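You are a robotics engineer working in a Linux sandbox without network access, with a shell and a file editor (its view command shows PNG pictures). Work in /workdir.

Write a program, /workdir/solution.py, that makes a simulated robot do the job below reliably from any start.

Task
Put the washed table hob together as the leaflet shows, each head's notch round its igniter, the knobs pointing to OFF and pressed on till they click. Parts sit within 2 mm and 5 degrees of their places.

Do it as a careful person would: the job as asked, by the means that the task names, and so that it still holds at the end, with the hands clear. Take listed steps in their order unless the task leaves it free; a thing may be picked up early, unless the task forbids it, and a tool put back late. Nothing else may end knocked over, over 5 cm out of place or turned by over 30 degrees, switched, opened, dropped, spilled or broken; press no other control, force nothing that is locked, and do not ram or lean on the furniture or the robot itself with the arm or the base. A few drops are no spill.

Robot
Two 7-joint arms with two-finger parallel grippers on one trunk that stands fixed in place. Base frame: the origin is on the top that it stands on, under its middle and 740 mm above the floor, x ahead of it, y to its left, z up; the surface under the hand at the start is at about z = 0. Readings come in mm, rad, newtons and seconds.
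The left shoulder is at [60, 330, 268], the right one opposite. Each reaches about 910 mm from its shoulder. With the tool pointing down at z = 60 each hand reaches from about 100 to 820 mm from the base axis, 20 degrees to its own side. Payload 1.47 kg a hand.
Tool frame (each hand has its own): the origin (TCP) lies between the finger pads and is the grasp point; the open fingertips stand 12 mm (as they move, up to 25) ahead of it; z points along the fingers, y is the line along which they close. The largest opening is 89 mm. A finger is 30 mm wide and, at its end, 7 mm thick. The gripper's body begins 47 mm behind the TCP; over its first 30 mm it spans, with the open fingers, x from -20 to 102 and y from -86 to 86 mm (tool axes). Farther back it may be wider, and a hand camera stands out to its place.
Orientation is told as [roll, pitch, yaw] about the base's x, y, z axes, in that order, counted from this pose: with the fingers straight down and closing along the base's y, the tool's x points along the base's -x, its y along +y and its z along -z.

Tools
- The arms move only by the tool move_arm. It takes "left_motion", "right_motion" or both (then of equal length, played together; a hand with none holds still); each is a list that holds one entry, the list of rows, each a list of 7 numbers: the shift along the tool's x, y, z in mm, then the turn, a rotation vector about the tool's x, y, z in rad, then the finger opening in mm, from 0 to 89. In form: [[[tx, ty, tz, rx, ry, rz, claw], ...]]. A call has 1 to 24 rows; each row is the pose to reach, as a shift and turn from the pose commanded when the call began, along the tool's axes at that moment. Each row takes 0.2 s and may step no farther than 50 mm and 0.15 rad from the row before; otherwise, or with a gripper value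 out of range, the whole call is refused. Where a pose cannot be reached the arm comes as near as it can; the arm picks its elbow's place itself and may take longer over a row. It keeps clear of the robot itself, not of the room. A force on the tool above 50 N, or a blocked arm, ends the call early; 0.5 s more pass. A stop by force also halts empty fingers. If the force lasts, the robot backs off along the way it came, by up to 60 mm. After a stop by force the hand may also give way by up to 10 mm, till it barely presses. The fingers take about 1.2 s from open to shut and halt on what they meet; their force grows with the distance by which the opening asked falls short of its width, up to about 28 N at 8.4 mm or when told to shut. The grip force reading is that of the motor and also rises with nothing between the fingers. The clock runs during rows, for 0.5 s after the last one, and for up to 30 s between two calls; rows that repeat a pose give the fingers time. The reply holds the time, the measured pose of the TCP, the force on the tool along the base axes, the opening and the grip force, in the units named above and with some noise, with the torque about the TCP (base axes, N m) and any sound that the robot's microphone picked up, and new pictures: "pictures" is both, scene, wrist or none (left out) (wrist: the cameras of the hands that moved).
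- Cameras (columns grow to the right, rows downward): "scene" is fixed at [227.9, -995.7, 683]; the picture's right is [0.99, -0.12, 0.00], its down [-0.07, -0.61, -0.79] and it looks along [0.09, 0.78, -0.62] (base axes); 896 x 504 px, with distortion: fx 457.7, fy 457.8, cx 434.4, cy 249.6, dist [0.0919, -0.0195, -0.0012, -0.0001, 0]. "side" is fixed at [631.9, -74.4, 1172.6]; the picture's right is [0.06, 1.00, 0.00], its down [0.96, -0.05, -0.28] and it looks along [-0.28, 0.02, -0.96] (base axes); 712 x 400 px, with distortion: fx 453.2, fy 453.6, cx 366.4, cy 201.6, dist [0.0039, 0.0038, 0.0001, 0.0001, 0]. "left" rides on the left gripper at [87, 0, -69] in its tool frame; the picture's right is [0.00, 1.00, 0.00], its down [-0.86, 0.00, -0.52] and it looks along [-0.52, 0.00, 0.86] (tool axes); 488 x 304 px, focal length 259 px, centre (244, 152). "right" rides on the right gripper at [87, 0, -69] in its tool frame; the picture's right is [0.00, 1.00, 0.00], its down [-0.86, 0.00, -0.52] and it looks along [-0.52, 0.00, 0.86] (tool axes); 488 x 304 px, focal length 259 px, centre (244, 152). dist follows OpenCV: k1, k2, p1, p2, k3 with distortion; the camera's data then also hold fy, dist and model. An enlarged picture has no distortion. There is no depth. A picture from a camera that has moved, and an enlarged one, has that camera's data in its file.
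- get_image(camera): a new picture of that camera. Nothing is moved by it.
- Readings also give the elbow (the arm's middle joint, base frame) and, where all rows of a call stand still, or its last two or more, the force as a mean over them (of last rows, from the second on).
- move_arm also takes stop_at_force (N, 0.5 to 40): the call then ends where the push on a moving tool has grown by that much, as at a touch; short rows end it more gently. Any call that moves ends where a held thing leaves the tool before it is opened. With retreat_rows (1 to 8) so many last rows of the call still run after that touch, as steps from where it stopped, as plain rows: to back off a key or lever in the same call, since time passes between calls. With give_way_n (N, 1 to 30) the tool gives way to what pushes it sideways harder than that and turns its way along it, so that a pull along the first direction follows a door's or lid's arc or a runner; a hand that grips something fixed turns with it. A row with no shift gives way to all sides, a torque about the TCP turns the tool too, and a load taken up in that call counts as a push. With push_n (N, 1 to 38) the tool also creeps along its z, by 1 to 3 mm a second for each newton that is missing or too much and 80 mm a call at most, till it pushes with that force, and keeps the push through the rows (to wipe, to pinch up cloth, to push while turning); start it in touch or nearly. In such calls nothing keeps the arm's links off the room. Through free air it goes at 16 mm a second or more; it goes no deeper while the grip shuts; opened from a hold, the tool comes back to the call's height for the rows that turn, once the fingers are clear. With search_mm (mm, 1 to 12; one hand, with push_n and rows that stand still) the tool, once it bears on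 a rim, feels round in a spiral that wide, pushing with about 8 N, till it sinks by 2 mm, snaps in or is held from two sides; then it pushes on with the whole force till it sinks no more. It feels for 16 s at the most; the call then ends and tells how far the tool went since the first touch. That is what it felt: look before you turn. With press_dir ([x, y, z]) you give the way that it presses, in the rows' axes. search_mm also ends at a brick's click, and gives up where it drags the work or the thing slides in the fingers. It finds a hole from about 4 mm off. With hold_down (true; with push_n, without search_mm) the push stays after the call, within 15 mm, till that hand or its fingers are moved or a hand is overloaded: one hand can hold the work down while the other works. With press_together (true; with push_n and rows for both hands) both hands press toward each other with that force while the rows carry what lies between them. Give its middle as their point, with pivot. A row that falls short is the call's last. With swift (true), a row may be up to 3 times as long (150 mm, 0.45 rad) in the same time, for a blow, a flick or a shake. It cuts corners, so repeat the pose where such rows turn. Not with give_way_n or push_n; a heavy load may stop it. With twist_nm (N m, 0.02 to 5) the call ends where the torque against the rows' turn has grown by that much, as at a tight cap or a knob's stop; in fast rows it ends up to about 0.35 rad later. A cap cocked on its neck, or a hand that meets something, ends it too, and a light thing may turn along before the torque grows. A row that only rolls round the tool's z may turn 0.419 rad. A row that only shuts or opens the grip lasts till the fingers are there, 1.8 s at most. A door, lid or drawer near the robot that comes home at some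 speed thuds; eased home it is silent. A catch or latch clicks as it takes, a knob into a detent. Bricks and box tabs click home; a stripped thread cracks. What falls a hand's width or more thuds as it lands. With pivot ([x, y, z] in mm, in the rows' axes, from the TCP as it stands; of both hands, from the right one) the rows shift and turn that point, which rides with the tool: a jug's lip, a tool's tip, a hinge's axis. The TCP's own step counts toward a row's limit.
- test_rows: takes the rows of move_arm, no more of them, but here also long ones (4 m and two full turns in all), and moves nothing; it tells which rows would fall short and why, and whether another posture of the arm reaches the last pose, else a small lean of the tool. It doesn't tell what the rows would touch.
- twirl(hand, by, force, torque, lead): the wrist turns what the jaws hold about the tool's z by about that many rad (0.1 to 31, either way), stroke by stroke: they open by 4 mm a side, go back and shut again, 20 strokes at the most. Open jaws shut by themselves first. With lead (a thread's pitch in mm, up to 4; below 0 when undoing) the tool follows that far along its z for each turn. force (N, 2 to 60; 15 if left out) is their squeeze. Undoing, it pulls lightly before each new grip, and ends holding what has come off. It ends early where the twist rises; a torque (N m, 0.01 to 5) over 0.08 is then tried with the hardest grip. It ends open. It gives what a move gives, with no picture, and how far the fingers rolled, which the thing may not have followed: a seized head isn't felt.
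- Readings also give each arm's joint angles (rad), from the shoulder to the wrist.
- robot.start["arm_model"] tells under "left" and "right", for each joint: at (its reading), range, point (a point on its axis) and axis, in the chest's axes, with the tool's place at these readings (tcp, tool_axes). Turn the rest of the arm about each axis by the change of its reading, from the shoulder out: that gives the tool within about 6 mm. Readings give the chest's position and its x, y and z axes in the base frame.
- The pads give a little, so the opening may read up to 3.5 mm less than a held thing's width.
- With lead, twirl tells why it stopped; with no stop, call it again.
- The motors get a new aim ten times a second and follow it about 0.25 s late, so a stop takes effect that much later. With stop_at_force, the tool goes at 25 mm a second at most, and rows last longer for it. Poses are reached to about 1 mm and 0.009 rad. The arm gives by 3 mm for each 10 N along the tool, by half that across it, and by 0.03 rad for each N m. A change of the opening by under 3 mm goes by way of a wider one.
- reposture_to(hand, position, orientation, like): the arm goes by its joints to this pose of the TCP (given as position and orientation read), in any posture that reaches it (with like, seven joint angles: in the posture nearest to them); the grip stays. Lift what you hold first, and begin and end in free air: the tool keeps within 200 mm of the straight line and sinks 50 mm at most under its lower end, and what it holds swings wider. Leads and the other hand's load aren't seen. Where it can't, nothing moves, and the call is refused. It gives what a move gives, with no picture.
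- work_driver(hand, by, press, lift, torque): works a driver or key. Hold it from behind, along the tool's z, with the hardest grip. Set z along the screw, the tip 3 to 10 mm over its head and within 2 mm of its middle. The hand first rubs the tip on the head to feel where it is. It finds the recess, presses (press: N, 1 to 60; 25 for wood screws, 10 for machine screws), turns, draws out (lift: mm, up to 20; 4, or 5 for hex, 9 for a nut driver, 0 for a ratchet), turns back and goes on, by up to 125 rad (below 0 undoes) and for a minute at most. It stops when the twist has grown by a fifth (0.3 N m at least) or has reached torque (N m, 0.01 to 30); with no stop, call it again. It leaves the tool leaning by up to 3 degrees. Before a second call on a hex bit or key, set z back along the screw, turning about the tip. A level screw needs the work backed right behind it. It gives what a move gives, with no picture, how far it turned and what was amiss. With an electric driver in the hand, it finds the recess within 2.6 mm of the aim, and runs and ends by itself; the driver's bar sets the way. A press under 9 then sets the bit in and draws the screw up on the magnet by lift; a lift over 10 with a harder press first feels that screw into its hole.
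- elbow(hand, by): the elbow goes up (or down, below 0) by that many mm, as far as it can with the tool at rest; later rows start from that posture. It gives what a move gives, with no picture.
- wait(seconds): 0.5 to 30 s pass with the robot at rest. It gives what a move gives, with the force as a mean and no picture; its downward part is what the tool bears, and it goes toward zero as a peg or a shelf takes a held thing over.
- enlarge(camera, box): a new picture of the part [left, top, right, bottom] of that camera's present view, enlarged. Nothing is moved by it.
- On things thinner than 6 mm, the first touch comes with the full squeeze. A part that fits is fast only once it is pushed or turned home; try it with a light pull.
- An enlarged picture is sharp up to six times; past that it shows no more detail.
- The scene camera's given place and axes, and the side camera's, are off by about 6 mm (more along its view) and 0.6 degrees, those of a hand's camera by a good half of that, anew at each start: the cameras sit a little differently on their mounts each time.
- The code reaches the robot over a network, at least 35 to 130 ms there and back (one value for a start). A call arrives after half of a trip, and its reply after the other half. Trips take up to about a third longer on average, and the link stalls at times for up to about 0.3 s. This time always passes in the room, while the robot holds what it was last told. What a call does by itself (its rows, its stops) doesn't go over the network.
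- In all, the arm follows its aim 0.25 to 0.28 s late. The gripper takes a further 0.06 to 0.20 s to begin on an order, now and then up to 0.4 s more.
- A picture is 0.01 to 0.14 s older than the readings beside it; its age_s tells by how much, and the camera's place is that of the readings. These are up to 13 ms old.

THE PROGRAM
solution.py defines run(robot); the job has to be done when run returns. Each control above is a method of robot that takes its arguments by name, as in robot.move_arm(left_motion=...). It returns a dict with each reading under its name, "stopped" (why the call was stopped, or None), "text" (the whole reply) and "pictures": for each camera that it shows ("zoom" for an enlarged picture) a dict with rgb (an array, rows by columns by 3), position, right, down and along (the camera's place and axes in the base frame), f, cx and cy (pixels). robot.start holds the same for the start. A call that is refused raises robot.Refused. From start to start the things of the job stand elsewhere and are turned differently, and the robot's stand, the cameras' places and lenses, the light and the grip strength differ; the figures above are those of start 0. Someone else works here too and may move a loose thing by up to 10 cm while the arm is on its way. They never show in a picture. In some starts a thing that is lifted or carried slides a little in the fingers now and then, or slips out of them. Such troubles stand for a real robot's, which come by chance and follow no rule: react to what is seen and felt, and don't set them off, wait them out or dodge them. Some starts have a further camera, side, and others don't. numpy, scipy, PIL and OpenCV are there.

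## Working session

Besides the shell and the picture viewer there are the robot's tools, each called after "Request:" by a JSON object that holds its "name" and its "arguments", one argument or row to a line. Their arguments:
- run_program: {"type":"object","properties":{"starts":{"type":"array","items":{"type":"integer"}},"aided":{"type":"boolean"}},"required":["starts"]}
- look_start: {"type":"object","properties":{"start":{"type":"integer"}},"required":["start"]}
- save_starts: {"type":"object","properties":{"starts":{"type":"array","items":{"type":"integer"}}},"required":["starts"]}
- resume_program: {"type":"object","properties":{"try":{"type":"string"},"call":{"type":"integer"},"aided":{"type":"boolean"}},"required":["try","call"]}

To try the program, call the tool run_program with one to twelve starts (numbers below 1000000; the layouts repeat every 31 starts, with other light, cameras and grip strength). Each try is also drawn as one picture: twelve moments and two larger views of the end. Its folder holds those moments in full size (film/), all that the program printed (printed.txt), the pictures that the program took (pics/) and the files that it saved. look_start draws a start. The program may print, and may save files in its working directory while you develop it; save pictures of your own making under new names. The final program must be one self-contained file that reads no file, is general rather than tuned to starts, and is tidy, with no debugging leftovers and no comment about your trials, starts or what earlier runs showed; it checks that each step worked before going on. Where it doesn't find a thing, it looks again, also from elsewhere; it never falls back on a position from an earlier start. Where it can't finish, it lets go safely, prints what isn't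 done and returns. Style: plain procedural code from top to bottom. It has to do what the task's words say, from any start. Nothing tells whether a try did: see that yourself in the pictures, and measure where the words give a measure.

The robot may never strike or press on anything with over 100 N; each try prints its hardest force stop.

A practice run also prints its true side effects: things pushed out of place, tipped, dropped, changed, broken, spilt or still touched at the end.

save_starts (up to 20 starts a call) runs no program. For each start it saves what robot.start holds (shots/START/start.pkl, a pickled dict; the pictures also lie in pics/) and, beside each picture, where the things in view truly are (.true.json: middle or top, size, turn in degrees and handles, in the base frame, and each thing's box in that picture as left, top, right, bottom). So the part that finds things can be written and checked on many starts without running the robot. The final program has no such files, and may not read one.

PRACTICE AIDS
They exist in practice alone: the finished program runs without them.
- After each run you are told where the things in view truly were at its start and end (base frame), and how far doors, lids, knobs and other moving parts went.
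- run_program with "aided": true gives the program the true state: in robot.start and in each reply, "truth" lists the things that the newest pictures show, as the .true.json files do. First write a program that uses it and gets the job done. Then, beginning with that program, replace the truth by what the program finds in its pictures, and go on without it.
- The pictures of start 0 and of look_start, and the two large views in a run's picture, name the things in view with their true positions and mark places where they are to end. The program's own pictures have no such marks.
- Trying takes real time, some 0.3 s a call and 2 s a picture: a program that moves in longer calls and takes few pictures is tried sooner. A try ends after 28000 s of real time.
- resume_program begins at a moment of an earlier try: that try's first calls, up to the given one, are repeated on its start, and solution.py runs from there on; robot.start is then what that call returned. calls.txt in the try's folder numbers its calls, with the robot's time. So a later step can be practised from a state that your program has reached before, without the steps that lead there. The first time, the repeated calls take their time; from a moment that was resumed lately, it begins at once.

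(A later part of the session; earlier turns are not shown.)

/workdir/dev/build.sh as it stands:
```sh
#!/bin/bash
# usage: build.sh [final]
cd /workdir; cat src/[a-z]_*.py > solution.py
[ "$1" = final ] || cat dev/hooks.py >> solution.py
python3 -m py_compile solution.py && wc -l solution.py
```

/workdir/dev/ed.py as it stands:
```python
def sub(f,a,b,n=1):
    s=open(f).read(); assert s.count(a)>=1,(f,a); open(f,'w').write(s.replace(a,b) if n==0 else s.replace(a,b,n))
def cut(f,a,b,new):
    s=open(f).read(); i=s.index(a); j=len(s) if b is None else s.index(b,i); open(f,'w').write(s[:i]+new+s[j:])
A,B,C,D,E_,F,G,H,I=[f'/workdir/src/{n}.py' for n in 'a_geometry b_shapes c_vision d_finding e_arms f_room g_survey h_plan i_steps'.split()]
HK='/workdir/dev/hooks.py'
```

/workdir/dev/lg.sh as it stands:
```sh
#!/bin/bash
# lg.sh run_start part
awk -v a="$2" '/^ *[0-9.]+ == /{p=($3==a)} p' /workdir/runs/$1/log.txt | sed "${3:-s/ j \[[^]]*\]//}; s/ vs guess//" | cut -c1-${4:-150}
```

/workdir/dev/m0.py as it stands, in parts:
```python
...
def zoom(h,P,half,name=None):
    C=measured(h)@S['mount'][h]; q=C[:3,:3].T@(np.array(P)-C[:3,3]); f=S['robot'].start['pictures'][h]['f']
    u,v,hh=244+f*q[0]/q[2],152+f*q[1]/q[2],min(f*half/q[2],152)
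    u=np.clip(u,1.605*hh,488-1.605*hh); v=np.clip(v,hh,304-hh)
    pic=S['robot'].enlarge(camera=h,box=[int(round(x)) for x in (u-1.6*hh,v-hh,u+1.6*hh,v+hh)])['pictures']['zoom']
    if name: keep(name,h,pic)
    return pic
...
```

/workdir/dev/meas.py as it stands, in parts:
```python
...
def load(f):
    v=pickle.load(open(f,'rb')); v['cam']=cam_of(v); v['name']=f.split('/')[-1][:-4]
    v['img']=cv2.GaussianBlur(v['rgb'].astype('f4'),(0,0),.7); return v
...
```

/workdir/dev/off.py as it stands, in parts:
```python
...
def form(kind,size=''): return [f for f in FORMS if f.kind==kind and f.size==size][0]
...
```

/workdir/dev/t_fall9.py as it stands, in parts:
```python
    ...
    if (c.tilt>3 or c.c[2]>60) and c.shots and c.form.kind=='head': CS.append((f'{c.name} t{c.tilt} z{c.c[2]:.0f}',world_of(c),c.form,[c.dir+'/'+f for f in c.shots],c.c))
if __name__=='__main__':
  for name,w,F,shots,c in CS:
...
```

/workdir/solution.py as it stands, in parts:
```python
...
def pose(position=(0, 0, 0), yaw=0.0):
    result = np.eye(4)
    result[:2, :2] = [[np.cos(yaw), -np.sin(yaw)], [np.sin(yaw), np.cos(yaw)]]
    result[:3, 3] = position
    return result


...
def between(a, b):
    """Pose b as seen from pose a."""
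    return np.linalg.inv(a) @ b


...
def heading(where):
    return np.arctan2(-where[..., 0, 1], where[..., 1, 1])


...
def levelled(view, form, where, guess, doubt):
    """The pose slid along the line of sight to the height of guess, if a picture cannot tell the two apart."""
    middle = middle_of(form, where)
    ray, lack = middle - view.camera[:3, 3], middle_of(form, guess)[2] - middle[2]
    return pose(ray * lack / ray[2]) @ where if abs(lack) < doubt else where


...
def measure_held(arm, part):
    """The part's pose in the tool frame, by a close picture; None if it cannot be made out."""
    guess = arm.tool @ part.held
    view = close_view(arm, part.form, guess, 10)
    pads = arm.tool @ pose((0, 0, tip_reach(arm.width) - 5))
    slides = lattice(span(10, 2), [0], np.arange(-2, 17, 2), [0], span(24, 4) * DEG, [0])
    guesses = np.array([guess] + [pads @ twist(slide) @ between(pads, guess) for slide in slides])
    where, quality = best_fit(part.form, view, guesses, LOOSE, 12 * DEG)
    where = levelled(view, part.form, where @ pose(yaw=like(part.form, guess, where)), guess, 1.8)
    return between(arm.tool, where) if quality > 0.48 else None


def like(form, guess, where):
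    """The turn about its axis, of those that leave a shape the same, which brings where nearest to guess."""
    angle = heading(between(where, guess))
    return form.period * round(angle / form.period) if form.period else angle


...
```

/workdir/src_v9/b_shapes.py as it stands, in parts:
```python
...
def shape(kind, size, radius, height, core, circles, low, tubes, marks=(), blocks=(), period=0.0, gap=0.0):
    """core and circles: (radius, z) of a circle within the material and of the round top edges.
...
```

```bash
cd /workdir; dev/lg.sh 032_start225 knob 's/ j \[[^]]*\]//' 170 | grep -v "elbow\|'row 1'" | tail -22; echo; dev/lg.sh 032_start229 Shead 's/ j \[[^]]*\]//' 150| grep -v "elbow\|'row 1'"
```

```text
 743.6   press 9 {'search_mm': 3} moved [-0.8 -0.2 -9.6] F [-2.87 -1.9   3.46]
 747.1   seated s097.pkl q0.75 (245.4,-242.2,65.0 y-0.1 t0.0) [-0.6 -0.1 0.0 |-0.0 -0.0 -0.1]
 747.1 == knob (116.7,223.8,-0.0 y-55.8 t0.0)
 761.5  plan left relay cost3.8 w35 (118.9,220.6,29.5 y124.2 t19.0) roll184-> (168.9,210.0,29.5 y180.0 t19.0) roll212
 770.8   standing s098.pkl q0.69 (112.1,229.3,0.0 y139.3 t0.0) [-7.2 -0.7 0.0 |0.0 0.0 -164.9]
 770.8  plan left seat cost4.4 w35 (115.1,224.8,29.9 y124.3 t27.0) roll183-> (240.7,-63.7,94.9 y-15.0 t27.0) roll64
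 774.2   standing s099.pkl q0.63 (112.0,229.9,0.0 y139.7 t0.0) [0.4 -0.4 0.0 |-0.0 0.0 0.4]
 783.2   pick True w 33.3
 788.1   held s101.pkl q0.60 w 33.3 slide(tool) [0.0 1.1 -0.0 |1.6 2.5 4.1]
 793.6    ! left (239.4,-63.5,94.4 y-10.2 t29.8) w 33.3 F [2.3 3.5 2. ] None {'heard': 'snap'}
 793.6   lowered short 0.4 xy err [0.9 1.2] F [2.3 3.5 2. ] w 33.3
 797.3   seated s102.pkl q0.71 (246.4,-65.1,65.0 y4.2 t0.0) [0.4 -0.0 0.0 |-0.0 0.0 4.2]
 797.3  plan left seat cost0.7 w12 (246.4,-65.1,105.1 y-175.8 t0.0) roll249-> (246.0,-65.1,105.1 y-180.0 t0.0) roll245
 807.2   seated s103.pkl q0.75 (245.7,-65.0,65.0 y3.7 t0.0) [-0.7 0.2 0.0 |0.0 -0.0 -0.5]
 816.3    ! left (245.4,-65.3,130.8 y-176.3 t0.2) w 12.0 F [-0.4  1.1 -1.1] None {'heard': 'pop'}
 816.3   pick True w 12.0
 817.8   held s105.pkl q0.82 w 12.0 slide(tool) [-0.4 1.1 2.1 |0.2 2.8 -0.3]
 821.6   lowered short 8.0 xy err [-0.3 -0.4] F [ 0.1  0.3 -0.6] w 12.0
 823.8    ! left (245.8,-64.8,105.3 y179.7 t1.2) w 12.0 F [-2.31  1.77  4.26] stopped in row 8 (left hand): it sank and bears again, or is held from two sides; the comman
 823.8   press 9 {'search_mm': 3} moved [-1.8  0.  -9.4] F [-2.31  1.77  4.26]
 827.5   seated s106.pkl q0.73 (245.3,-64.9,65.0 y-0.2 t0.0) [-0.7 0.2 0.0 |0.0 -0.0 -0.2]
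 839.3 END search:Ldish Ldish:2picks repost repost noroute:Scap Scap:2picks press:knob relay:knob press:knob knob:2picks

 240.6 == Shead (495.3,301.0,-0.0 y93.4 t0.0)
 240.6  plan right seat cost2.4 w45 (495.5,297.4,35.9 y-86.6 t19.0) roll222-> (178.3,-92.8,98.9 y-88.1 t19.0) roll220
 245.5   standing s047.pkl q0.87 (495.6,301.4,-0.0 y89.2 t0.0) [0.4 -0.3 -0.0 |-0.0 -0.0 -4.2]
 254.5   pick True w 45.1
 259.6   held s049.pkl q0.77 w 45.1 slide(tool) [-1.0 0.6 -0.3 |0.1 -2.1 -1.4]
 263.7    ! right (178.8,-92.0,107.0 y-89.2 t20.7) w 45.1 F [0.1 0.1 0.4] None {'right hand out of reach, approached as far as the arm can': "row 3 (r
 264.7    ! right (178.8,-92.1,107.0 y-89.2 t20.7) w 45.1 F [ 0.2 -0.6  0. ] None {'right hand out of reach, approached as far as the arm can': "row 2
 265.5    ! right (178.8,-92.1,107.0 y-89.2 t20.7) w 45.1 F [ 0.6 -1.  -0.3] None {'right hand out of reach, approached as far as the arm can': "row 1
 265.5   lowered short 7.9 xy err [0.5 0.8] F [ 0.6 -1.  -0.3] w 45.1
 274.6    ! right (178.2,-92.6,102.7 y-89.2 t20.2) w 45.1 F [-0.11 -0.7  -0.33] None {'right hand out of reach, approached as far as the arm can': "ro
 274.6   press 9 {'search_mm': 3} moved [-0.6 -0.5 -4.3] F [-0.11 -0.7  -0.33]
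 274.6   lowered short 0.0 xy err [ 0.03 -0.02] F [-0.11 -0.7  -0.33] centred 0.0s False
 278.2   seated s050.pkl q0.86 (178.5,-89.6,63.0 y91.6 t0.0) [-0.5 -0.3 -0.0 |-0.0 -0.0 -0.4]
```

```bash
cd /workdir; cat > dev/yawstat.py <<'E'
import glob,re,numpy as np,sys
R={}
for f in sorted(glob.glob('/workdir/runs/02[89]_*/log.txt')+glob.glob('/workdir/runs/03*/log.txt')):
    part=None;st=None
    for l in open(f):
        w=l.split()
        if len(w)>2 and w[1]=='==': part=w[2]; st=None
        m=re.search(r'plan \w+ j .*\] (\w+) cost\S+ w(\d+) \(.*? t([\d.]+)\)',l)
        if m: plan=(m[1],int(m[2]),float(m[3])); st=None
        m=re.search(r'held \S+ q([\d.]+) w \S+ slide\(tool\) \[(.*)\|(.*)\]',l)
        if m: st=(float(m[1]),[float(x) for x in m[3].split()])
        m=re.search(r'seated \S+ q([\d.]+) .*vs guess \[(.*)\|(.*)\]',l)
        if m and st and plan[0]=='seat' and 'None' not in l:
            k=part if part=='knob' else part[1:]
            if k in('knob','head','support'): R.setdefault((k,plan[1] if k=='knob' else 0,plan[2]>15),[]).append((st[1][2],float(m[3].split()[2]),st[0],plan[2],f.split('/')[3]))
            st=None
for k,v in sorted(R.items()):
    a=np.array([x[:2] for x in v]); print(k,len(v),'slide sd %.2f seated sd %.2f max %.1f'%(a[:,0].std(),a[:,1].std(),abs(a[:,1]).max()),'slope %.2f'%((a[:,0]*a[:,1]).sum()/(a[:,0]**2).sum()))
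    print('    ',[x for x in v if abs(x[0])>2 or abs(x[1])>2])
E
python3 dev/yawstat.py
```

```text
('head', 0, False) 65 slide sd 2.16 seated sd 0.76 max 4.1 slope 0.07
     [(-6.1, 0.8, 0.87, 0.0, '029_start202'), (2.5, 0.8, 0.81, 0.0, '029_start205'), (0.2, 2.1, 0.93, 0.0, '029_start207'), (-4.8, 0.7, 0.79, 0.0, '029_start208'), (5.2, 1.3, 0.8, 0.0, '029_start208'), (4.2, -0.2, 0.87, 10.0, '029_start209'), (8.1, -0.3, 0.86, 0.0, '030_start215'), (3.8, 4.1, 0.77, 0.0, '030_start217'), (-8.4, -0.1, 0.87, 10.0, '030_start223'), (-4.0, -0.1, 0.87, 0.0, '032_start235')]
('head', 0, True) 14 slide sd 1.53 seated sd 0.95 max 3.5 slope -0.24
     [(-5.1, -0.1, 0.82, 19.0, '030_start213'), (-2.9, 3.5, 0.71, 27.0, '032_start232')]
('knob', 12, False) 64 slide sd 0.32 seated sd 0.34 max 0.8 slope -0.12
     []
('knob', 35, False) 8 slide sd 1.54 seated sd 1.60 max 3.1 slope 1.00
     [(-2.8, -3.1, 0.62, 0.0, '030_start223'), (2.4, 2.6, 0.67, 0.0, '032_start230')]
('knob', 35, True) 9 slide sd 2.02 seated sd 2.46 max 5.8 slope 1.12
     [(5.0, 5.8, 0.6, 27.0, '029_start201'), (4.0, 4.9, 0.67, 19.0, '030_start214'), (4.1, 4.2, 0.6, 27.0, '032_start225')]
('support', 0, False) 83 slide sd 0.47 seated sd 0.45 max 2.5 slope 0.46
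     [(2.9, 2.5, 0.6, 0.0, '029_start206')]
```

```bash
cd /workdir; python3 - <<'E'
exec(open('/workdir/dev/ed.py').read())
sub(I,'''    """The part's pose in the tool frame, by a close picture; None if it cannot be made out."""
''','''    """The part's pose in the tool frame, by a close picture; None if it cannot be made out.

    A knob's turn is kept as it was measured before the grasp, when its pointer showed better."""
''')
sub(I,'''    where = levelled(view, part.form, where @ pose(yaw=like(part.form, guess, where)), guess, 1.8)
''','''    turn = heading(between(where, guess)) if part.form.kind == "knob" else like(part.form, guess, where)
    where = levelled(view, part.form, where @ pose(yaw=turn), guess, 1.8)
''')
E
dev/build.sh final; awk 'length>120' solution.py; grep -n "open(\|pickle\|_log\|print(\|import " solution.py; python3 -m pyflakes solution.py 2>&1 | head; python3 - <<'E'
import ast,re
s=open('/workdir/solution.py').read(); t=ast.parse(s)
for n in t.body:
    names=[n.name] if isinstance(n,ast.FunctionDef) else [x.id for x in getattr(n,'targets',[]) if isinstance(x,ast.Name)]
    for k in names:
        if len(re.findall(r'\b'+k+r'\b',s))<2: print('unused',k)
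E
rm -rf src_v10; cp -r src src_v10; cp solution.py dev/final_v10.py
```

```text
1964 solution.py
8:from types import SimpleNamespace as Record
10:import cv2
11:import numpy as np
12:from scipy.ndimage import map_coordinates
13:from scipy.optimize import least_squares
14:from scipy.spatial.transform import Rotation
1958:            print("The hob was not found.")
1960:        print("The robot refused an order:", refusal)
1964:    print("Not done: " + ", ".join(missing) + "." if missing else "The hob is put together.")
python3.13: No module named pyflakes
unused run
```

Request:
{"name": "run_program", "arguments": {
  "starts": [236,237,238,239,240,241,242,243,244,245,246,247]
}}

```text
start 236: the program ran to its end; ended at 648 s after 484 calls; force stops 0; side effects: none; picture: runs/033_start236/film.png
truly, at the start (base frame, mm): table hob body middle [344.0, 50.0, 40.0], turned -90.0 degrees; large spill dish middle [228.0, 490.0, 8.0], turned 76.0 degrees; large burner head middle [168.0, -253.0, 12.0], turned 143.0 degrees; large flame ring middle [113.0, 232.0, 6.0], turned 14.0 degrees; large burner cap middle [336.0, -399.0, 8.0], turned -163.0 degrees; large pan support middle [466.0, -226.0, 28.0], turned -68.0 degrees; small spill dish middle [289.0, -240.0, 8.0], turned -103.0 degrees; small burner head middle [627.0, 279.0, 12.0], turned -158.0 degrees; small flame ring middle [173.0, -337.0, 6.0], turned 160.0 degrees; small burner cap middle [349.0, 500.0, 8.0], turned 124.0 degrees; small pan support middle [393.0, 335.0, 28.0], turned -107.0 degrees; hob knob middle [555.0, 357.0, 14.0], turned 157.0 degrees; hob knob middle [571.0, -392.0, 14.0], turned -139.0 degrees; table hob leaflet middle [691.0, -26.0, 133.0], turned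 -90.0 degrees
truly, at the end (base frame, mm): table hob body middle [344.0, 50.0, 40.0], turned -90.0 degrees; large spill dish middle [363.0, 136.0, 70.0], turned -6.0 degrees; large burner head middle [362.0, 135.0, 75.0], turned -91.0 degrees; large flame ring middle [362.0, 135.0, 88.0], turned 57.0 degrees; large burner cap middle [363.0, 135.0, 96.0], turned -102.0 degrees; large pan support middle [362.0, 136.0, 90.0], turned 0.0 degrees; small spill dish middle [363.0, -42.0, 70.0], turned -88.0 degrees; small burner head middle [364.0, -41.0, 75.0], turned -90.0 degrees; small flame ring middle [363.0, -42.0, 88.0], turned -154.0 degrees; small burner cap middle [362.0, -42.0, 96.0], turned 34.0 degrees; small pan support middle [363.0, -42.0, 90.0], turned -180.0 degrees; hob knob middle [246.0, 135.0, 79.0], turned -90.0 degrees; hob knob middle [246.0, -42.0, 79.0], turned -90.0 degrees
The hob is put together.

start 237: the program ran to its end; ended at 637 s after 479 calls; force stops 0; side effects: none; picture: runs/033_start237/film.png
truly, at the start (base frame, mm): table hob body middle [345.0, 63.0, 40.0], turned 179.0 degrees; large spill dish middle [250.0, 316.0, 8.0], turned -32.0 degrees; large burner head middle [249.0, -301.0, 12.0], turned 149.0 degrees; large flame ring middle [35.0, 161.0, 6.0], turned -149.0 degrees; large burner cap middle [581.0, -382.0, 8.0], turned -177.0 degrees; large pan support middle [438.0, -272.0, 28.0], turned -49.0 degrees; small spill dish middle [155.0, -145.0, 8.0], turned -78.0 degrees; small burner head middle [612.0, 340.0, 12.0], turned -16.0 degrees; small flame ring middle [429.0, -418.0, 6.0], turned -135.0 degrees; small burner cap middle [436.0, 538.0, 8.0], turned -60.0 degrees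; small pan support middle [446.0, 298.0, 28.0], turned -121.0 degrees; hob knob middle [531.0, 538.0, 14.0], turned -40.0 degrees; hob knob middle [639.0, -204.0, 14.0], turned 34.0 degrees; table hob leaflet middle [665.0, 72.0, 133.0], turned -86.0 degrees
truly, at the end (base frame, mm): table hob body middle [345.0, 63.0, 40.0], turned 179.0 degrees; large spill dish middle [429.0, 43.0, 70.0], turned -92.0 degrees; large burner head middle [429.0, 42.0, 75.0], turned 180.0 degrees; large flame ring middle [429.0, 42.0, 88.0], turned -119.0 degrees; large burner cap middle [429.0, 42.0, 96.0], turned -133.0 degrees; large pan support middle [429.0, 42.0, 90.0], turned -1.0 degrees; small spill dish middle [253.0, 45.0, 70.0], turned -49.0 degrees; small burner head middle [253.0, 45.0, 75.0], turned 178.0 degrees; small flame ring middle [252.0, 46.0, 88.0], turned -46.0 degrees; small burner cap middle [252.0, 46.0, 96.0], turned -151.0 degrees; small pan support middle [253.0, 46.0, 90.0], turned 179.0 degrees; hob knob middle [255.0, 163.0, 79.0], turned 178.0 degrees; hob knob middle [432.0, 159.0, 79.0], turned 179.0 degrees
The hob is put together.

start 238: the program ran to its end; ended at 645 s after 470 calls; force stops 0; side effects: none; picture: runs/033_start238/film.png
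truly, at the start (base frame, mm): table hob body middle [344.0, 250.0, 40.0], turned -90.0 degrees; large spill dish middle [278.0, 558.0, 8.0], turned -91.0 degrees; large burner head middle [348.0, -265.0, 12.0], turned 74.0 degrees; large flame ring middle [594.0, 549.0, 6.0], turned -10.0 degrees; large burner cap middle [499.0, -168.0, 8.0], turned -89.0 degrees; large pan support middle [421.0, -24.0, 28.0], turned -72.0 degrees; small spill dish middle [136.0, 88.0, 8.0], turned -16.0 degrees; small burner head middle [476.0, 675.0, 12.0], turned 77.0 degrees; small flame ring middle [170.0, -136.0, 6.0], turned 97.0 degrees; small burner cap middle [94.0, 491.0, 8.0], turned 18.0 degrees; small pan support middle [440.0, 524.0, 28.0], turned -116.0 degrees; hob knob middle [511.0, 315.0, 14.0], turned -45.0 degrees; hob knob middle [691.0, -103.0, 14.0], turned -147.0 degrees; table hob leaflet middle [667.0, 261.0, 133.0], turned -87.0 degrees
truly, at the end (base frame, mm): table hob body middle [344.0, 250.0, 40.0], turned -90.0 degrees; large spill dish middle [363.0, 335.0, 70.0], turned -133.0 degrees; large burner head middle [363.0, 335.0, 75.0], turned -90.0 degrees; large flame ring middle [362.0, 335.0, 88.0], turned -54.0 degrees; large burner cap middle [362.0, 335.0, 96.0], turned -45.0 degrees; large pan support middle [363.0, 335.0, 90.0], turned 0.0 degrees; small spill dish middle [363.0, 158.0, 70.0], turned 15.0 degrees; small burner head middle [363.0, 158.0, 75.0], turned -90.0 degrees; small flame ring middle [363.0, 158.0, 88.0], turned 98.0 degrees; small burner cap middle [363.0, 158.0, 96.0], turned -88.0 degrees; small pan support middle [363.0, 158.0, 90.0], turned -180.0 degrees; hob knob middle [246.0, 158.0, 79.0], turned -90.0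 degrees; hob knob middle [246.0, 335.0, 79.0], turned -90.0 degrees; paprika tin middle [208.0, -825.0, 10.0], turned -78.0 degrees; oregano box middle [303.0, -820.0, 9.0], turned -96.0 degrees; white mailer left inner wall middle [235.0, -926.0, 2.0], turned to -0.0 degrees (shut 90.0, open 0.0)
truly, parts that move: white mailer left inner wall turns from 90 (shut) to 0 (open) degrees: -0 at the start, -0 to -0 on the way, -0 at the end
The hob is put together.

start 239: the program ran to its end; ended at 630 s after 471 calls; force stops 0; side effects: none; picture: runs/033_start239/film.png
truly, at the start (base frame, mm): table hob body middle [308.0, 68.0, 40.0], turned -175.0 degrees; large spill dish middle [210.0, 313.0, 8.0], turned 58.0 degrees; large burner head middle [214.0, -363.0, 12.0], turned -25.0 degrees; large flame ring middle [342.0, 558.0, 6.0], turned 107.0 degrees; large burner cap middle [609.0, -418.0, 8.0], turned -174.0 degrees; large pan support middle [323.0, -194.0, 28.0], turned -95.0 degrees; small spill dish middle [111.0, -158.0, 8.0], turned -88.0 degrees; small burner head middle [435.0, 482.0, 12.0], turned -99.0 degrees; small flame ring middle [453.0, -377.0, 6.0], turned -100.0 degrees; small burner cap middle [133.0, 504.0, 8.0], turned -74.0 degrees; small pan support middle [437.0, 359.0, 28.0], turned -12.0 degrees; hob knob middle [554.0, 390.0, 14.0], turned -122.0 degrees; hob knob middle [454.0, -238.0, 14.0], turned -72.0 degrees; table hob leaflet middle [675.0, 13.0, 133.0], turned -89.0 degrees
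truly, at the end (base frame, mm): table hob body middle [308.0, 68.0, 40.0], turned -175.0 degrees; large spill dish middle [394.0, 57.0, 70.0], turned -43.0 degrees; large burner head middle [395.0, 55.0, 75.0], turned -174.0 degrees; large flame ring middle [395.0, 55.0, 88.0], turned 21.0 degrees; large burner cap middle [394.0, 55.0, 96.0], turned -109.0 degrees; large pan support middle [395.0, 56.0, 90.0], turned -86.0 degrees; small spill dish middle [218.0, 41.0, 70.0], turned -23.0 degrees; small burner head middle [218.0, 41.0, 75.0], turned -176.0 degrees; small flame ring middle [218.0, 41.0, 88.0], turned -22.0 degrees; small burner cap middle [217.0, 42.0, 96.0], turned 155.0 degrees; small pan support middle [219.0, 41.0, 90.0], turned -86.0 degrees; hob knob middle [208.0, 158.0, 79.0], turned -176.0 degrees; hob knob middle [385.0, 172.0, 79.0], turned -175.0 degrees
The hob is put together.

start 240: the program ran to its end; ended at 784 s after 572 calls; force stops 0; side effects: none; picture: runs/033_start240/film.png
truly, at the start (base frame, mm): table hob body middle [344.0, 50.0, 40.0], turned -90.0 degrees; large spill dish middle [212.0, 337.0, 8.0], turned -97.0 degrees; large burner head middle [562.0, -379.0, 12.0], turned -68.0 degrees; large flame ring middle [399.0, 464.0, 6.0], turned -32.0 degrees; large burner cap middle [548.0, -271.0, 8.0], turned 80.0 degrees; large pan support middle [415.0, -218.0, 28.0], turned -86.0 degrees; small spill dish middle [123.0, -174.0, 8.0], turned 98.0 degrees; small burner head middle [174.0, 500.0, 12.0], turned -175.0 degrees; small flame ring middle [451.0, -341.0, 6.0], turned 43.0 degrees; small burner cap middle [396.0, 552.0, 8.0], turned 165.0 degrees; small pan support middle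 [579.0, 393.0, 28.0], turned 53.0 degrees; hob knob middle [501.0, 551.0, 14.0], turned 87.0 degrees; hob knob middle [442.0, -460.0, 14.0], turned -35.0 degrees; table hob leaflet middle [672.0, 63.0, 133.0], turned -86.0 degrees
truly, at the end (base frame, mm): table hob body middle [344.0, 50.0, 40.0], turned -90.0 degrees; large spill dish middle [363.0, 135.0, 70.0], turned 173.0 degrees; large burner head middle [363.0, 135.0, 75.0], turned -90.0 degrees; large flame ring middle [363.0, 135.0, 88.0], turned -92.0 degrees; large burner cap middle [362.0, 135.0, 96.0], turned 125.0 degrees; large pan support middle [363.0, 134.0, 90.0], turned 0.0 degrees; small spill dish middle [363.0, -43.0, 70.0], turned 129.0 degrees; small flame ring middle [364.0, -41.0, 88.0], turned 118.0 degrees; small burner cap middle [363.0, -42.0, 96.0], turned 75.0 degrees; small pan support middle [363.0, -42.0, 90.0], turned 0.0 degrees; hob knob middle [246.0, 135.0, 79.0], turned -90.0 degrees; hob knob middle [246.0, -42.0, 79.0], turned -90.0 degrees
The hob is put together.

start 241: the program ran to its end; ended at 625 s after 469 calls; force stops 0; side effects: none; picture: runs/033_start241/film.png
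truly, at the start (base frame, mm): table hob body middle [334.0, 166.0, 40.0], turned -179.0 degrees; large spill dish middle [217.0, 423.0, 8.0], turned 74.0 degrees; large burner head middle [313.0, -329.0, 12.0], turned 134.0 degrees; large flame ring middle [77.0, 560.0, 6.0], turned 86.0 degrees; large burner cap middle [531.0, -353.0, 8.0], turned -67.0 degrees; large pan support middle [450.0, -143.0, 28.0], turned -67.0 degrees; small spill dish middle [274.0, -50.0, 8.0], turned 17.0 degrees; small burner head middle [188.0, 550.0, 12.0], turned 32.0 degrees; small flame ring middle [230.0, -290.0, 6.0], turned 116.0 degrees; small burner cap middle [413.0, 633.0, 8.0], turned -47.0 degrees; small pan support middle [416.0, 408.0, 28.0], turned 105.0 degrees; hob knob middle [537.0, 557.0, 14.0], turned 12.0 degrees; hob knob middle [318.0, -237.0, 14.0], turned -46.0 degrees; table hob leaflet middle [642.0, 221.0, 133.0], turned -93.0 degrees
truly, at the end (base frame, mm): table hob body middle [334.0, 166.0, 40.0], turned -179.0 degrees; large spill dish middle [419.0, 148.0, 70.0], turned -15.0 degrees; large burner head middle [419.0, 147.0, 75.0], turned -179.0 degrees; large flame ring middle [419.0, 148.0, 88.0], turned -19.0 degrees; large burner cap middle [419.0, 148.0, 96.0], turned -6.0 degrees; large pan support middle [420.0, 147.0, 90.0], turned 1.0 degrees; small spill dish middle [242.0, 146.0, 70.0], turned 34.0 degrees; small burner head middle [242.0, 145.0, 75.0], turned -179.0 degrees; small flame ring middle [242.0, 145.0, 88.0], turned 106.0 degrees; small burner cap middle [241.0, 146.0, 96.0], turned -131.0 degrees; small pan support middle [242.0, 146.0, 90.0], turned 1.0 degrees; hob knob middle [240.0, 262.0, 79.0], turned -179.0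 degrees; hob knob middle [417.0, 265.0, 79.0], turned -179.0 degrees; paprika tin middle [208.0, -925.0, 10.0], turned -78.0 degrees
The hob is put together.

start 242: the program ran to its end; ended at 617 s after 466 calls; force stops 0; side effects: none; picture: runs/033_start242/film.png
truly, at the start (base frame, mm): table hob body middle [294.0, -200.0, 40.0], turned -90.0 degrees; large spill dish middle [169.0, 81.0, 8.0], turned -37.0 degrees; large burner head middle [266.0, -652.0, 12.0], turned -91.0 degrees; large flame ring middle [261.0, 259.0, 6.0], turned 13.0 degrees; large burner cap middle [552.0, -597.0, 8.0], turned -89.0 degrees; large pan support middle [388.0, -477.0, 28.0], turned -65.0 degrees; small spill dish middle [195.0, -489.0, 8.0], turned -133.0 degrees; small burner head middle [621.0, 69.0, 12.0], turned -151.0 degrees; small flame ring middle [493.0, -670.0, 6.0], turned 176.0 degrees; small burner cap middle [95.0, 222.0, 8.0], turned 43.0 degrees; small pan support middle [387.0, 93.0, 28.0], turned -110.0 degrees; hob knob middle [493.0, 234.0, 14.0], turned -65.0 degrees; hob knob middle [527.0, -502.0, 14.0], turned -169.0 degrees; table hob leaflet middle [599.0, -228.0, 133.0], turned -91.0 degrees
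truly, at the end (base frame, mm): table hob body middle [294.0, -200.0, 40.0], turned -90.0 degrees; large spill dish middle [313.0, -115.0, 70.0], turned -82.0 degrees; large burner head middle [314.0, -115.0, 75.0], turned -90.0 degrees; large flame ring middle [313.0, -115.0, 88.0], turned -33.0 degrees; large burner cap middle [313.0, -115.0, 96.0], turned -30.0 degrees; large pan support middle [313.0, -115.0, 90.0], turned 0.0 degrees; small spill dish middle [312.0, -292.0, 70.0], turned -88.0 degrees; small burner head middle [313.0, -292.0, 75.0], turned -90.0 degrees; small flame ring middle [313.0, -292.0, 88.0], turned -125.0 degrees; small burner cap middle [313.0, -292.0, 96.0], turned 118.0 degrees; small pan support middle [313.0, -292.0, 90.0], turned 180.0 degrees; hob knob middle [196.0, -292.0, 79.0], turned -89.0 degrees; hob knob middle [196.0, -115.0, 79.0], turned -90.0 degrees
The hob is put together.

start 243: the program ran to its end; ended at 660 s after 479 calls; force stops 0; side effects: none; picture: runs/033_start243/film.png
truly, at the start (base frame, mm): table hob body middle [344.0, 50.0, 40.0], turned -90.0 degrees; large spill dish middle [188.0, 311.0, 8.0], turned -89.0 degrees; large burner head middle [189.0, -430.0, 12.0], turned -8.0 degrees; large flame ring middle [288.0, 579.0, 6.0], turned -87.0 degrees; large burner cap middle [536.0, -371.0, 8.0], turned -42.0 degrees; large pan support middle [454.0, -245.0, 28.0], turned -92.0 degrees; small spill dish middle [166.0, -207.0, 8.0], turned -89.0 degrees; small burner head middle [241.0, 459.0, 12.0], turned -116.0 degrees; small flame ring middle [41.0, -146.0, 6.0], turned -120.0 degrees; small burner cap middle [435.0, 553.0, 8.0], turned -50.0 degrees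; small pan support middle [445.0, 363.0, 28.0], turned -116.0 degrees; hob knob middle [637.0, 336.0, 14.0], turned -36.0 degrees; hob knob middle [301.0, -339.0, 14.0], turned 4.0 degrees; table hob leaflet middle [685.0, 53.0, 133.0], turned -91.0 degrees
truly, at the end (base frame, mm): table hob body middle [344.0, 50.0, 40.0], turned -90.0 degrees; large spill dish middle [363.0, 135.0, 70.0], turned -119.0 degrees; large burner head middle [364.0, 135.0, 75.0], turned -90.0 degrees; large flame ring middle [363.0, 135.0, 88.0], turned -177.0 degrees; large burner cap middle [363.0, 135.0, 96.0], turned 19.0 degrees; large pan support middle [363.0, 135.0, 90.0], turned 0.0 degrees; small spill dish middle [363.0, -42.0, 70.0], turned -59.0 degrees; small burner head middle [363.0, -42.0, 75.0], turned -90.0 degrees; small flame ring middle [363.0, -42.0, 88.0], turned -151.0 degrees; small burner cap middle [363.0, -42.0, 96.0], turned -140.0 degrees; small pan support middle [364.0, -42.0, 90.0], turned -180.0 degrees; hob knob middle [246.0, 135.0, 79.0], turned -90.0 degrees; hob knob middle [246.0, -42.0, 79.0], turned -90.0 degrees
The hob is put together.

start 244: the program ran to its end; ended at 556 s after 437 calls; force stops 0; side effects: none; picture: runs/033_start244/film.png
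truly, at the start (base frame, mm): table hob body middle [344.0, 250.0, 40.0], turned -90.0 degrees; large spill dish middle [183.0, 545.0, 8.0], turned 117.0 degrees; large burner head middle [117.0, 93.0, 12.0], turned 11.0 degrees; large flame ring middle [383.0, 711.0, 6.0], turned 20.0 degrees; large burner cap middle [146.0, -54.0, 8.0], turned 80.0 degrees; large pan support middle [438.0, -27.0, 28.0], turned -65.0 degrees; small spill dish middle [282.0, -40.0, 8.0], turned -117.0 degrees; small burner head middle [612.0, 502.0, 12.0], turned 158.0 degrees; small flame ring middle [622.0, -51.0, 6.0], turned 10.0 degrees; small burner cap middle [159.0, 703.0, 8.0], turned -112.0 degrees; small pan support middle [420.0, 539.0, 28.0], turned -111.0 degrees; hob knob middle [627.0, 600.0, 14.0], turned 15.0 degrees; hob knob middle [419.0, -175.0, 14.0], turned 4.0 degrees; table hob leaflet middle [667.0, 230.0, 133.0], turned -95.0 degrees
truly, at the end (base frame, mm): table hob body middle [344.0, 250.0, 40.0], turned -90.0 degrees; large spill dish middle [363.0, 335.0, 70.0], turned 58.0 degrees; large burner head middle [364.0, 335.0, 75.0], turned -90.0 degrees; large flame ring middle [363.0, 335.0, 88.0], turned -25.0 degrees; large burner cap middle [362.0, 335.0, 96.0], turned 110.0 degrees; large pan support middle [363.0, 335.0, 90.0], turned 0.0 degrees; small spill dish middle [363.0, 158.0, 70.0], turned -87.0 degrees; small burner head middle [363.0, 158.0, 75.0], turned -89.0 degrees; small flame ring middle [363.0, 158.0, 88.0], turned 115.0 degrees; small burner cap middle [363.0, 159.0, 96.0], turned 143.0 degrees; small pan support middle [363.0, 158.0, 90.0], turned 180.0 degrees; hob knob middle [246.0, 335.0, 79.0], turned -91.0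 degrees; hob knob middle [246.0, 158.0, 79.0], turned -90.0 degrees; paprika tin middle [208.0, -825.0, 10.0], turned -78.0 degrees; oregano box middle [303.0, -820.0, 9.0], turned -96.0 degrees; white mailer left inner wall middle [235.0, -926.0, 2.0], turned to -0.0 degrees (shut 90.0, open 0.0)
truly, parts that move: white mailer left inner wall turns from 90 (shut) to 0 (open) degrees: -0 at the start, -0 to -0 on the way, -0 at the end
The hob is put together.

start 245: the program ran to its end; ended at 654 s after 510 calls; force stops 0; side effects: none; picture: runs/033_start245/film.png
truly, at the start (base frame, mm): table hob body middle [272.0, 103.0, 40.0], turned -10.0 degrees; large spill dish middle [373.0, 373.0, 8.0], turned -156.0 degrees; large burner head middle [520.0, -273.0, 12.0], turned 8.0 degrees; large flame ring middle [190.0, 392.0, 6.0], turned 179.0 degrees; large burner cap middle [529.0, -367.0, 8.0], turned -106.0 degrees; large pan support middle [370.0, -173.0, 28.0], turned -64.0 degrees; small spill dish middle [75.0, -171.0, 8.0], turned 153.0 degrees; small burner head middle [200.0, 312.0, 12.0], turned -47.0 degrees; small flame ring middle [380.0, -334.0, 6.0], turned 123.0 degrees; small burner cap middle [237.0, 560.0, 8.0], turned 29.0 degrees; small pan support middle [452.0, 577.0, 28.0], turned 92.0 degrees; hob knob middle [567.0, 320.0, 14.0], turned -122.0 degrees; hob knob middle [201.0, -285.0, 14.0], turned -26.0 degrees; table hob leaflet middle [622.0, 59.0, 133.0], turned -92.0 degrees
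truly, at the end (base frame, mm): table hob body middle [272.0, 103.0, 40.0], turned -10.0 degrees; large spill dish middle [192.0, 136.0, 70.0], turned 179.0 degrees; large burner head middle [192.0, 137.0, 75.0], turned -10.0 degrees; large flame ring middle [192.0, 136.0, 88.0], turned 109.0 degrees; large burner cap middle [192.0, 136.0, 96.0], turned -26.0 degrees; large pan support middle [192.0, 136.0, 90.0], turned -100.0 degrees; small spill dish middle [366.0, 106.0, 70.0], turned 172.0 degrees; small burner head middle [366.0, 107.0, 75.0], turned -9.0 degrees; small flame ring middle [365.0, 107.0, 88.0], turned -172.0 degrees; small burner cap middle [365.0, 107.0, 96.0], turned -56.0 degrees; small pan support middle [366.0, 106.0, 90.0], turned 80.0 degrees; hob knob middle [172.0, 21.0, 79.0], turned -11.0 degrees; hob knob middle [346.0, -9.0, 79.0], turned -11.0 degrees; paprika tin middle [158.0, -975.0, 10.0], turned -78.0 degrees
The hob is put together.

start 246: the program ran to its end; ended at 766 s after 581 calls; force stops 0; side effects: none; picture: runs/033_start246/film.png
truly, at the start (base frame, mm): table hob body middle [344.0, -100.0, 40.0], turned -90.0 degrees; large spill dish middle [285.0, 172.0, 8.0], turned -64.0 degrees; large burner head middle [500.0, -381.0, 12.0], turned -12.0 degrees; large flame ring middle [304.0, 326.0, 6.0], turned 0.0 degrees; large burner cap middle [359.0, -489.0, 8.0], turned -64.0 degrees; large pan support middle [534.0, -559.0, 28.0], turned 23.0 degrees; small spill dish middle [187.0, -368.0, 8.0], turned -102.0 degrees; small burner head middle [605.0, 270.0, 12.0], turned -18.0 degrees; small flame ring middle [79.0, -457.0, 6.0], turned 68.0 degrees; small burner cap middle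 [197.0, 301.0, 8.0], turned -90.0 degrees; small pan support middle [443.0, 172.0, 28.0], turned -119.0 degrees; hob knob middle [582.0, 185.0, 14.0], turned -164.0 degrees; hob knob middle [169.0, -579.0, 14.0], turned 51.0 degrees
truly, at the end (base frame, mm): table hob body middle [344.0, -100.0, 40.0], turned -90.0 degrees; large spill dish middle [363.0, -14.0, 70.0], turned -94.0 degrees; large burner head middle [364.0, -15.0, 75.0], turned -90.0 degrees; large flame ring middle [363.0, -15.0, 88.0], turned -46.0 degrees; large burner cap middle [363.0, -15.0, 96.0], turned 11.0 degrees; large pan support middle [364.0, -15.0, 90.0], turned 90.0 degrees; small spill dish middle [364.0, -192.0, 70.0], turned -71.0 degrees; small burner head middle [363.0, -192.0, 75.0], turned -90.0 degrees; small flame ring middle [362.0, -192.0, 88.0], turned 172.0 degrees; small burner cap middle [362.0, -192.0, 96.0], turned -101.0 degrees; small pan support middle [363.0, -192.0, 90.0], turned -180.0 degrees; hob knob middle [246.0, -192.0, 79.0], turned -90.0 degrees; hob knob middle [246.0, -15.0, 79.0], turned -90.0 degrees
The hob is put together.

start 247: the program ran to its end; ended at 819 s after 598 calls; force stops 0; side effects: none; picture: runs/033_start247/film.png
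truly, at the start (base frame, mm): table hob body middle [294.0, -200.0, 40.0], turned -90.0 degrees; large spill dish middle [246.0, 79.0, 8.0], turned -80.0 degrees; large burner head middle [-4.0, -440.0, 12.0], turned 37.0 degrees; large flame ring middle [216.0, 268.0, 6.0], turned 48.0 degrees; large burner cap middle [377.0, -666.0, 8.0], turned -161.0 degrees; large pan support middle [391.0, -483.0, 28.0], turned -70.0 degrees; small spill dish middle [233.0, -462.0, 8.0], turned -120.0 degrees; small burner head middle [405.0, 223.0, 12.0], turned -40.0 degrees; small flame ring middle [256.0, -612.0, 6.0], turned 19.0 degrees; small burner cap middle [84.0, 186.0, 8.0], turned 161.0 degrees; small pan support middle [401.0, 87.0, 28.0], turned -121.0 degrees; hob knob middle [500.0, 231.0, 14.0], turned 169.0 degrees; hob knob middle [154.0, -589.0, 14.0], turned 92.0 degrees; table hob leaflet middle [619.0, -195.0, 133.0], turned -84.0 degrees
truly, at the end (base frame, mm): table hob body middle [294.0, -200.0, 40.0], turned -90.0 degrees; large spill dish middle [313.0, -115.0, 70.0], turned -80.0 degrees; large burner head middle [314.0, -115.0, 75.0], turned -91.0 degrees; large flame ring middle [314.0, -114.0, 88.0], turned 3.0 degrees; large burner cap middle [313.0, -114.0, 96.0], turned -71.0 degrees; large pan support middle [313.0, -115.0, 90.0], turned 0.0 degrees; small spill dish middle [313.0, -292.0, 70.0], turned -74.0 degrees; small burner head middle [314.0, -292.0, 75.0], turned -90.0 degrees; small flame ring middle [313.0, -292.0, 88.0], turned 73.0 degrees; small burner cap middle [312.0, -292.0, 96.0], turned -124.0 degrees; small pan support middle [314.0, -291.0, 90.0], turned 180.0 degrees; hob knob middle [196.0, -115.0, 79.0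], turned -91.0 degrees; hob knob middle [196.0, -292.0, 79.0], turned -93.0 degrees
The hob is put together.
```

```bash
cd /workdir; cmp solution.py dev/final_v10.py && echo same; ls runs/033_start240; ls runs/033_start240/pics | wc -l; ls runs/033_start240/pics | tail -6; tail -3 runs/033_start240/calls.txt; cat runs/033_start240/printed.txt; f=$(ls runs/033_start240/pics/*zoom*.json | tail -1); cat $f | cut -c1-700; grep -il "thud\|left the tool" runs/033_*/*.txt
```

```text
same
calls.txt
film
film.png
pics
printed.txt
solution.py
312
599_left.json
599_left.png
610_zoom.json
610_zoom.png
618_zoom.json
618_zoom.png
570 775.5 s test_rows
571 780.5 s move_arm
572 784.1 s move_arm
The hob is put together.
{"position": [155.9, 135.4, 252.0], "right": [0.0052, 1.0, 0.0056], "down": [0.8327, -0.0073, 0.5536], "along": [0.5536, 0.0018, -0.8328], "f": 914.4, "cx": 249.3, "cy": 240.4, "age_s": 0.043}
```

```bash
cd /workdir; cat > dev/final_ends.py <<'E'
import glob,json,cv2,numpy as np
HOB={236:(344,50,-90),237:(345,63,179),238:(344,250,-90),239:(308,68,-175),240:(344,50,-90),241:(334,166,-179),242:(294,-200,-90),243:(344,50,-90),244:(344,250,-90),245:(272,103,-10),246:(344,-100,-90),247:(294,-200,-90)}
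def spots(s):
    x,y,a=HOB[s]; a=np.radians(a); R=np.array([[np.cos(a),-np.sin(a)],[np.sin(a),np.cos(a)]])
    return [np.array([x,y])+R@(np.array(p)-(0,11)) for p in((-85,30),(92,30),(-85,-87),(92,-87))]
def near(s,p,z,tol=14):
    out=[]
    for f in sorted(glob.glob(f'/workdir/runs/033_start{s}/pics/*zoom.json')):
        c=json.load(open(f)); im=cv2.imread(f[:-4]+'png'); h,w=im.shape[:2]
        if c['position'][2]>450: continue
        d=np.array([*p,z])-c['position']; k=d@c['along']; u=np.array([d@c['right'],d@c['down']])/k*c['f']+(c['cx'],c['cy'])
        if k>0 and np.hypot(*(u-(w/2,h/2)))*k/c['f']<tol: out.append((f,im))
    return out
def tile(im,t,W=200,H=150):
    h,w=im.shape[:2]; m=int(h*W/H); im=im[:,max(0,(w-m)//2):(w+m)//2]
    im=cv2.resize(im,(W,H),interpolation=cv2.INTER_AREA); im=(255*(im/255)**0.7).astype('u1'); cv2.putText(im,t,(2,12),0,0.42,(0,255,0),1); return im
if __name__=='__main__':
    T=[tile(near(s,p,z,t)[-1][1],f'{s}') for s in HOB for p,z,t in zip(spots(s),(90,90,79,79),(30,30,14,14))]
    cv2.imwrite('/workdir/dev/b.png',np.vstack([np.hstack(T[i:i+8]) for i in range(0,48,8)]))
    L=near(240,spots(240)[1],80,30); T=[tile(im,f.split('/')[-1][:3],260,195) for f,im in L][-12:]
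    while len(T)%6: T.append(T[0]*0)
    cv2.imwrite('/workdir/dev/c.png',np.vstack([np.hstack(T[i:i+6]) for i in range(0,len(T),6)]))
E
python3 dev/final_ends.py
```

```text
(no output)
```

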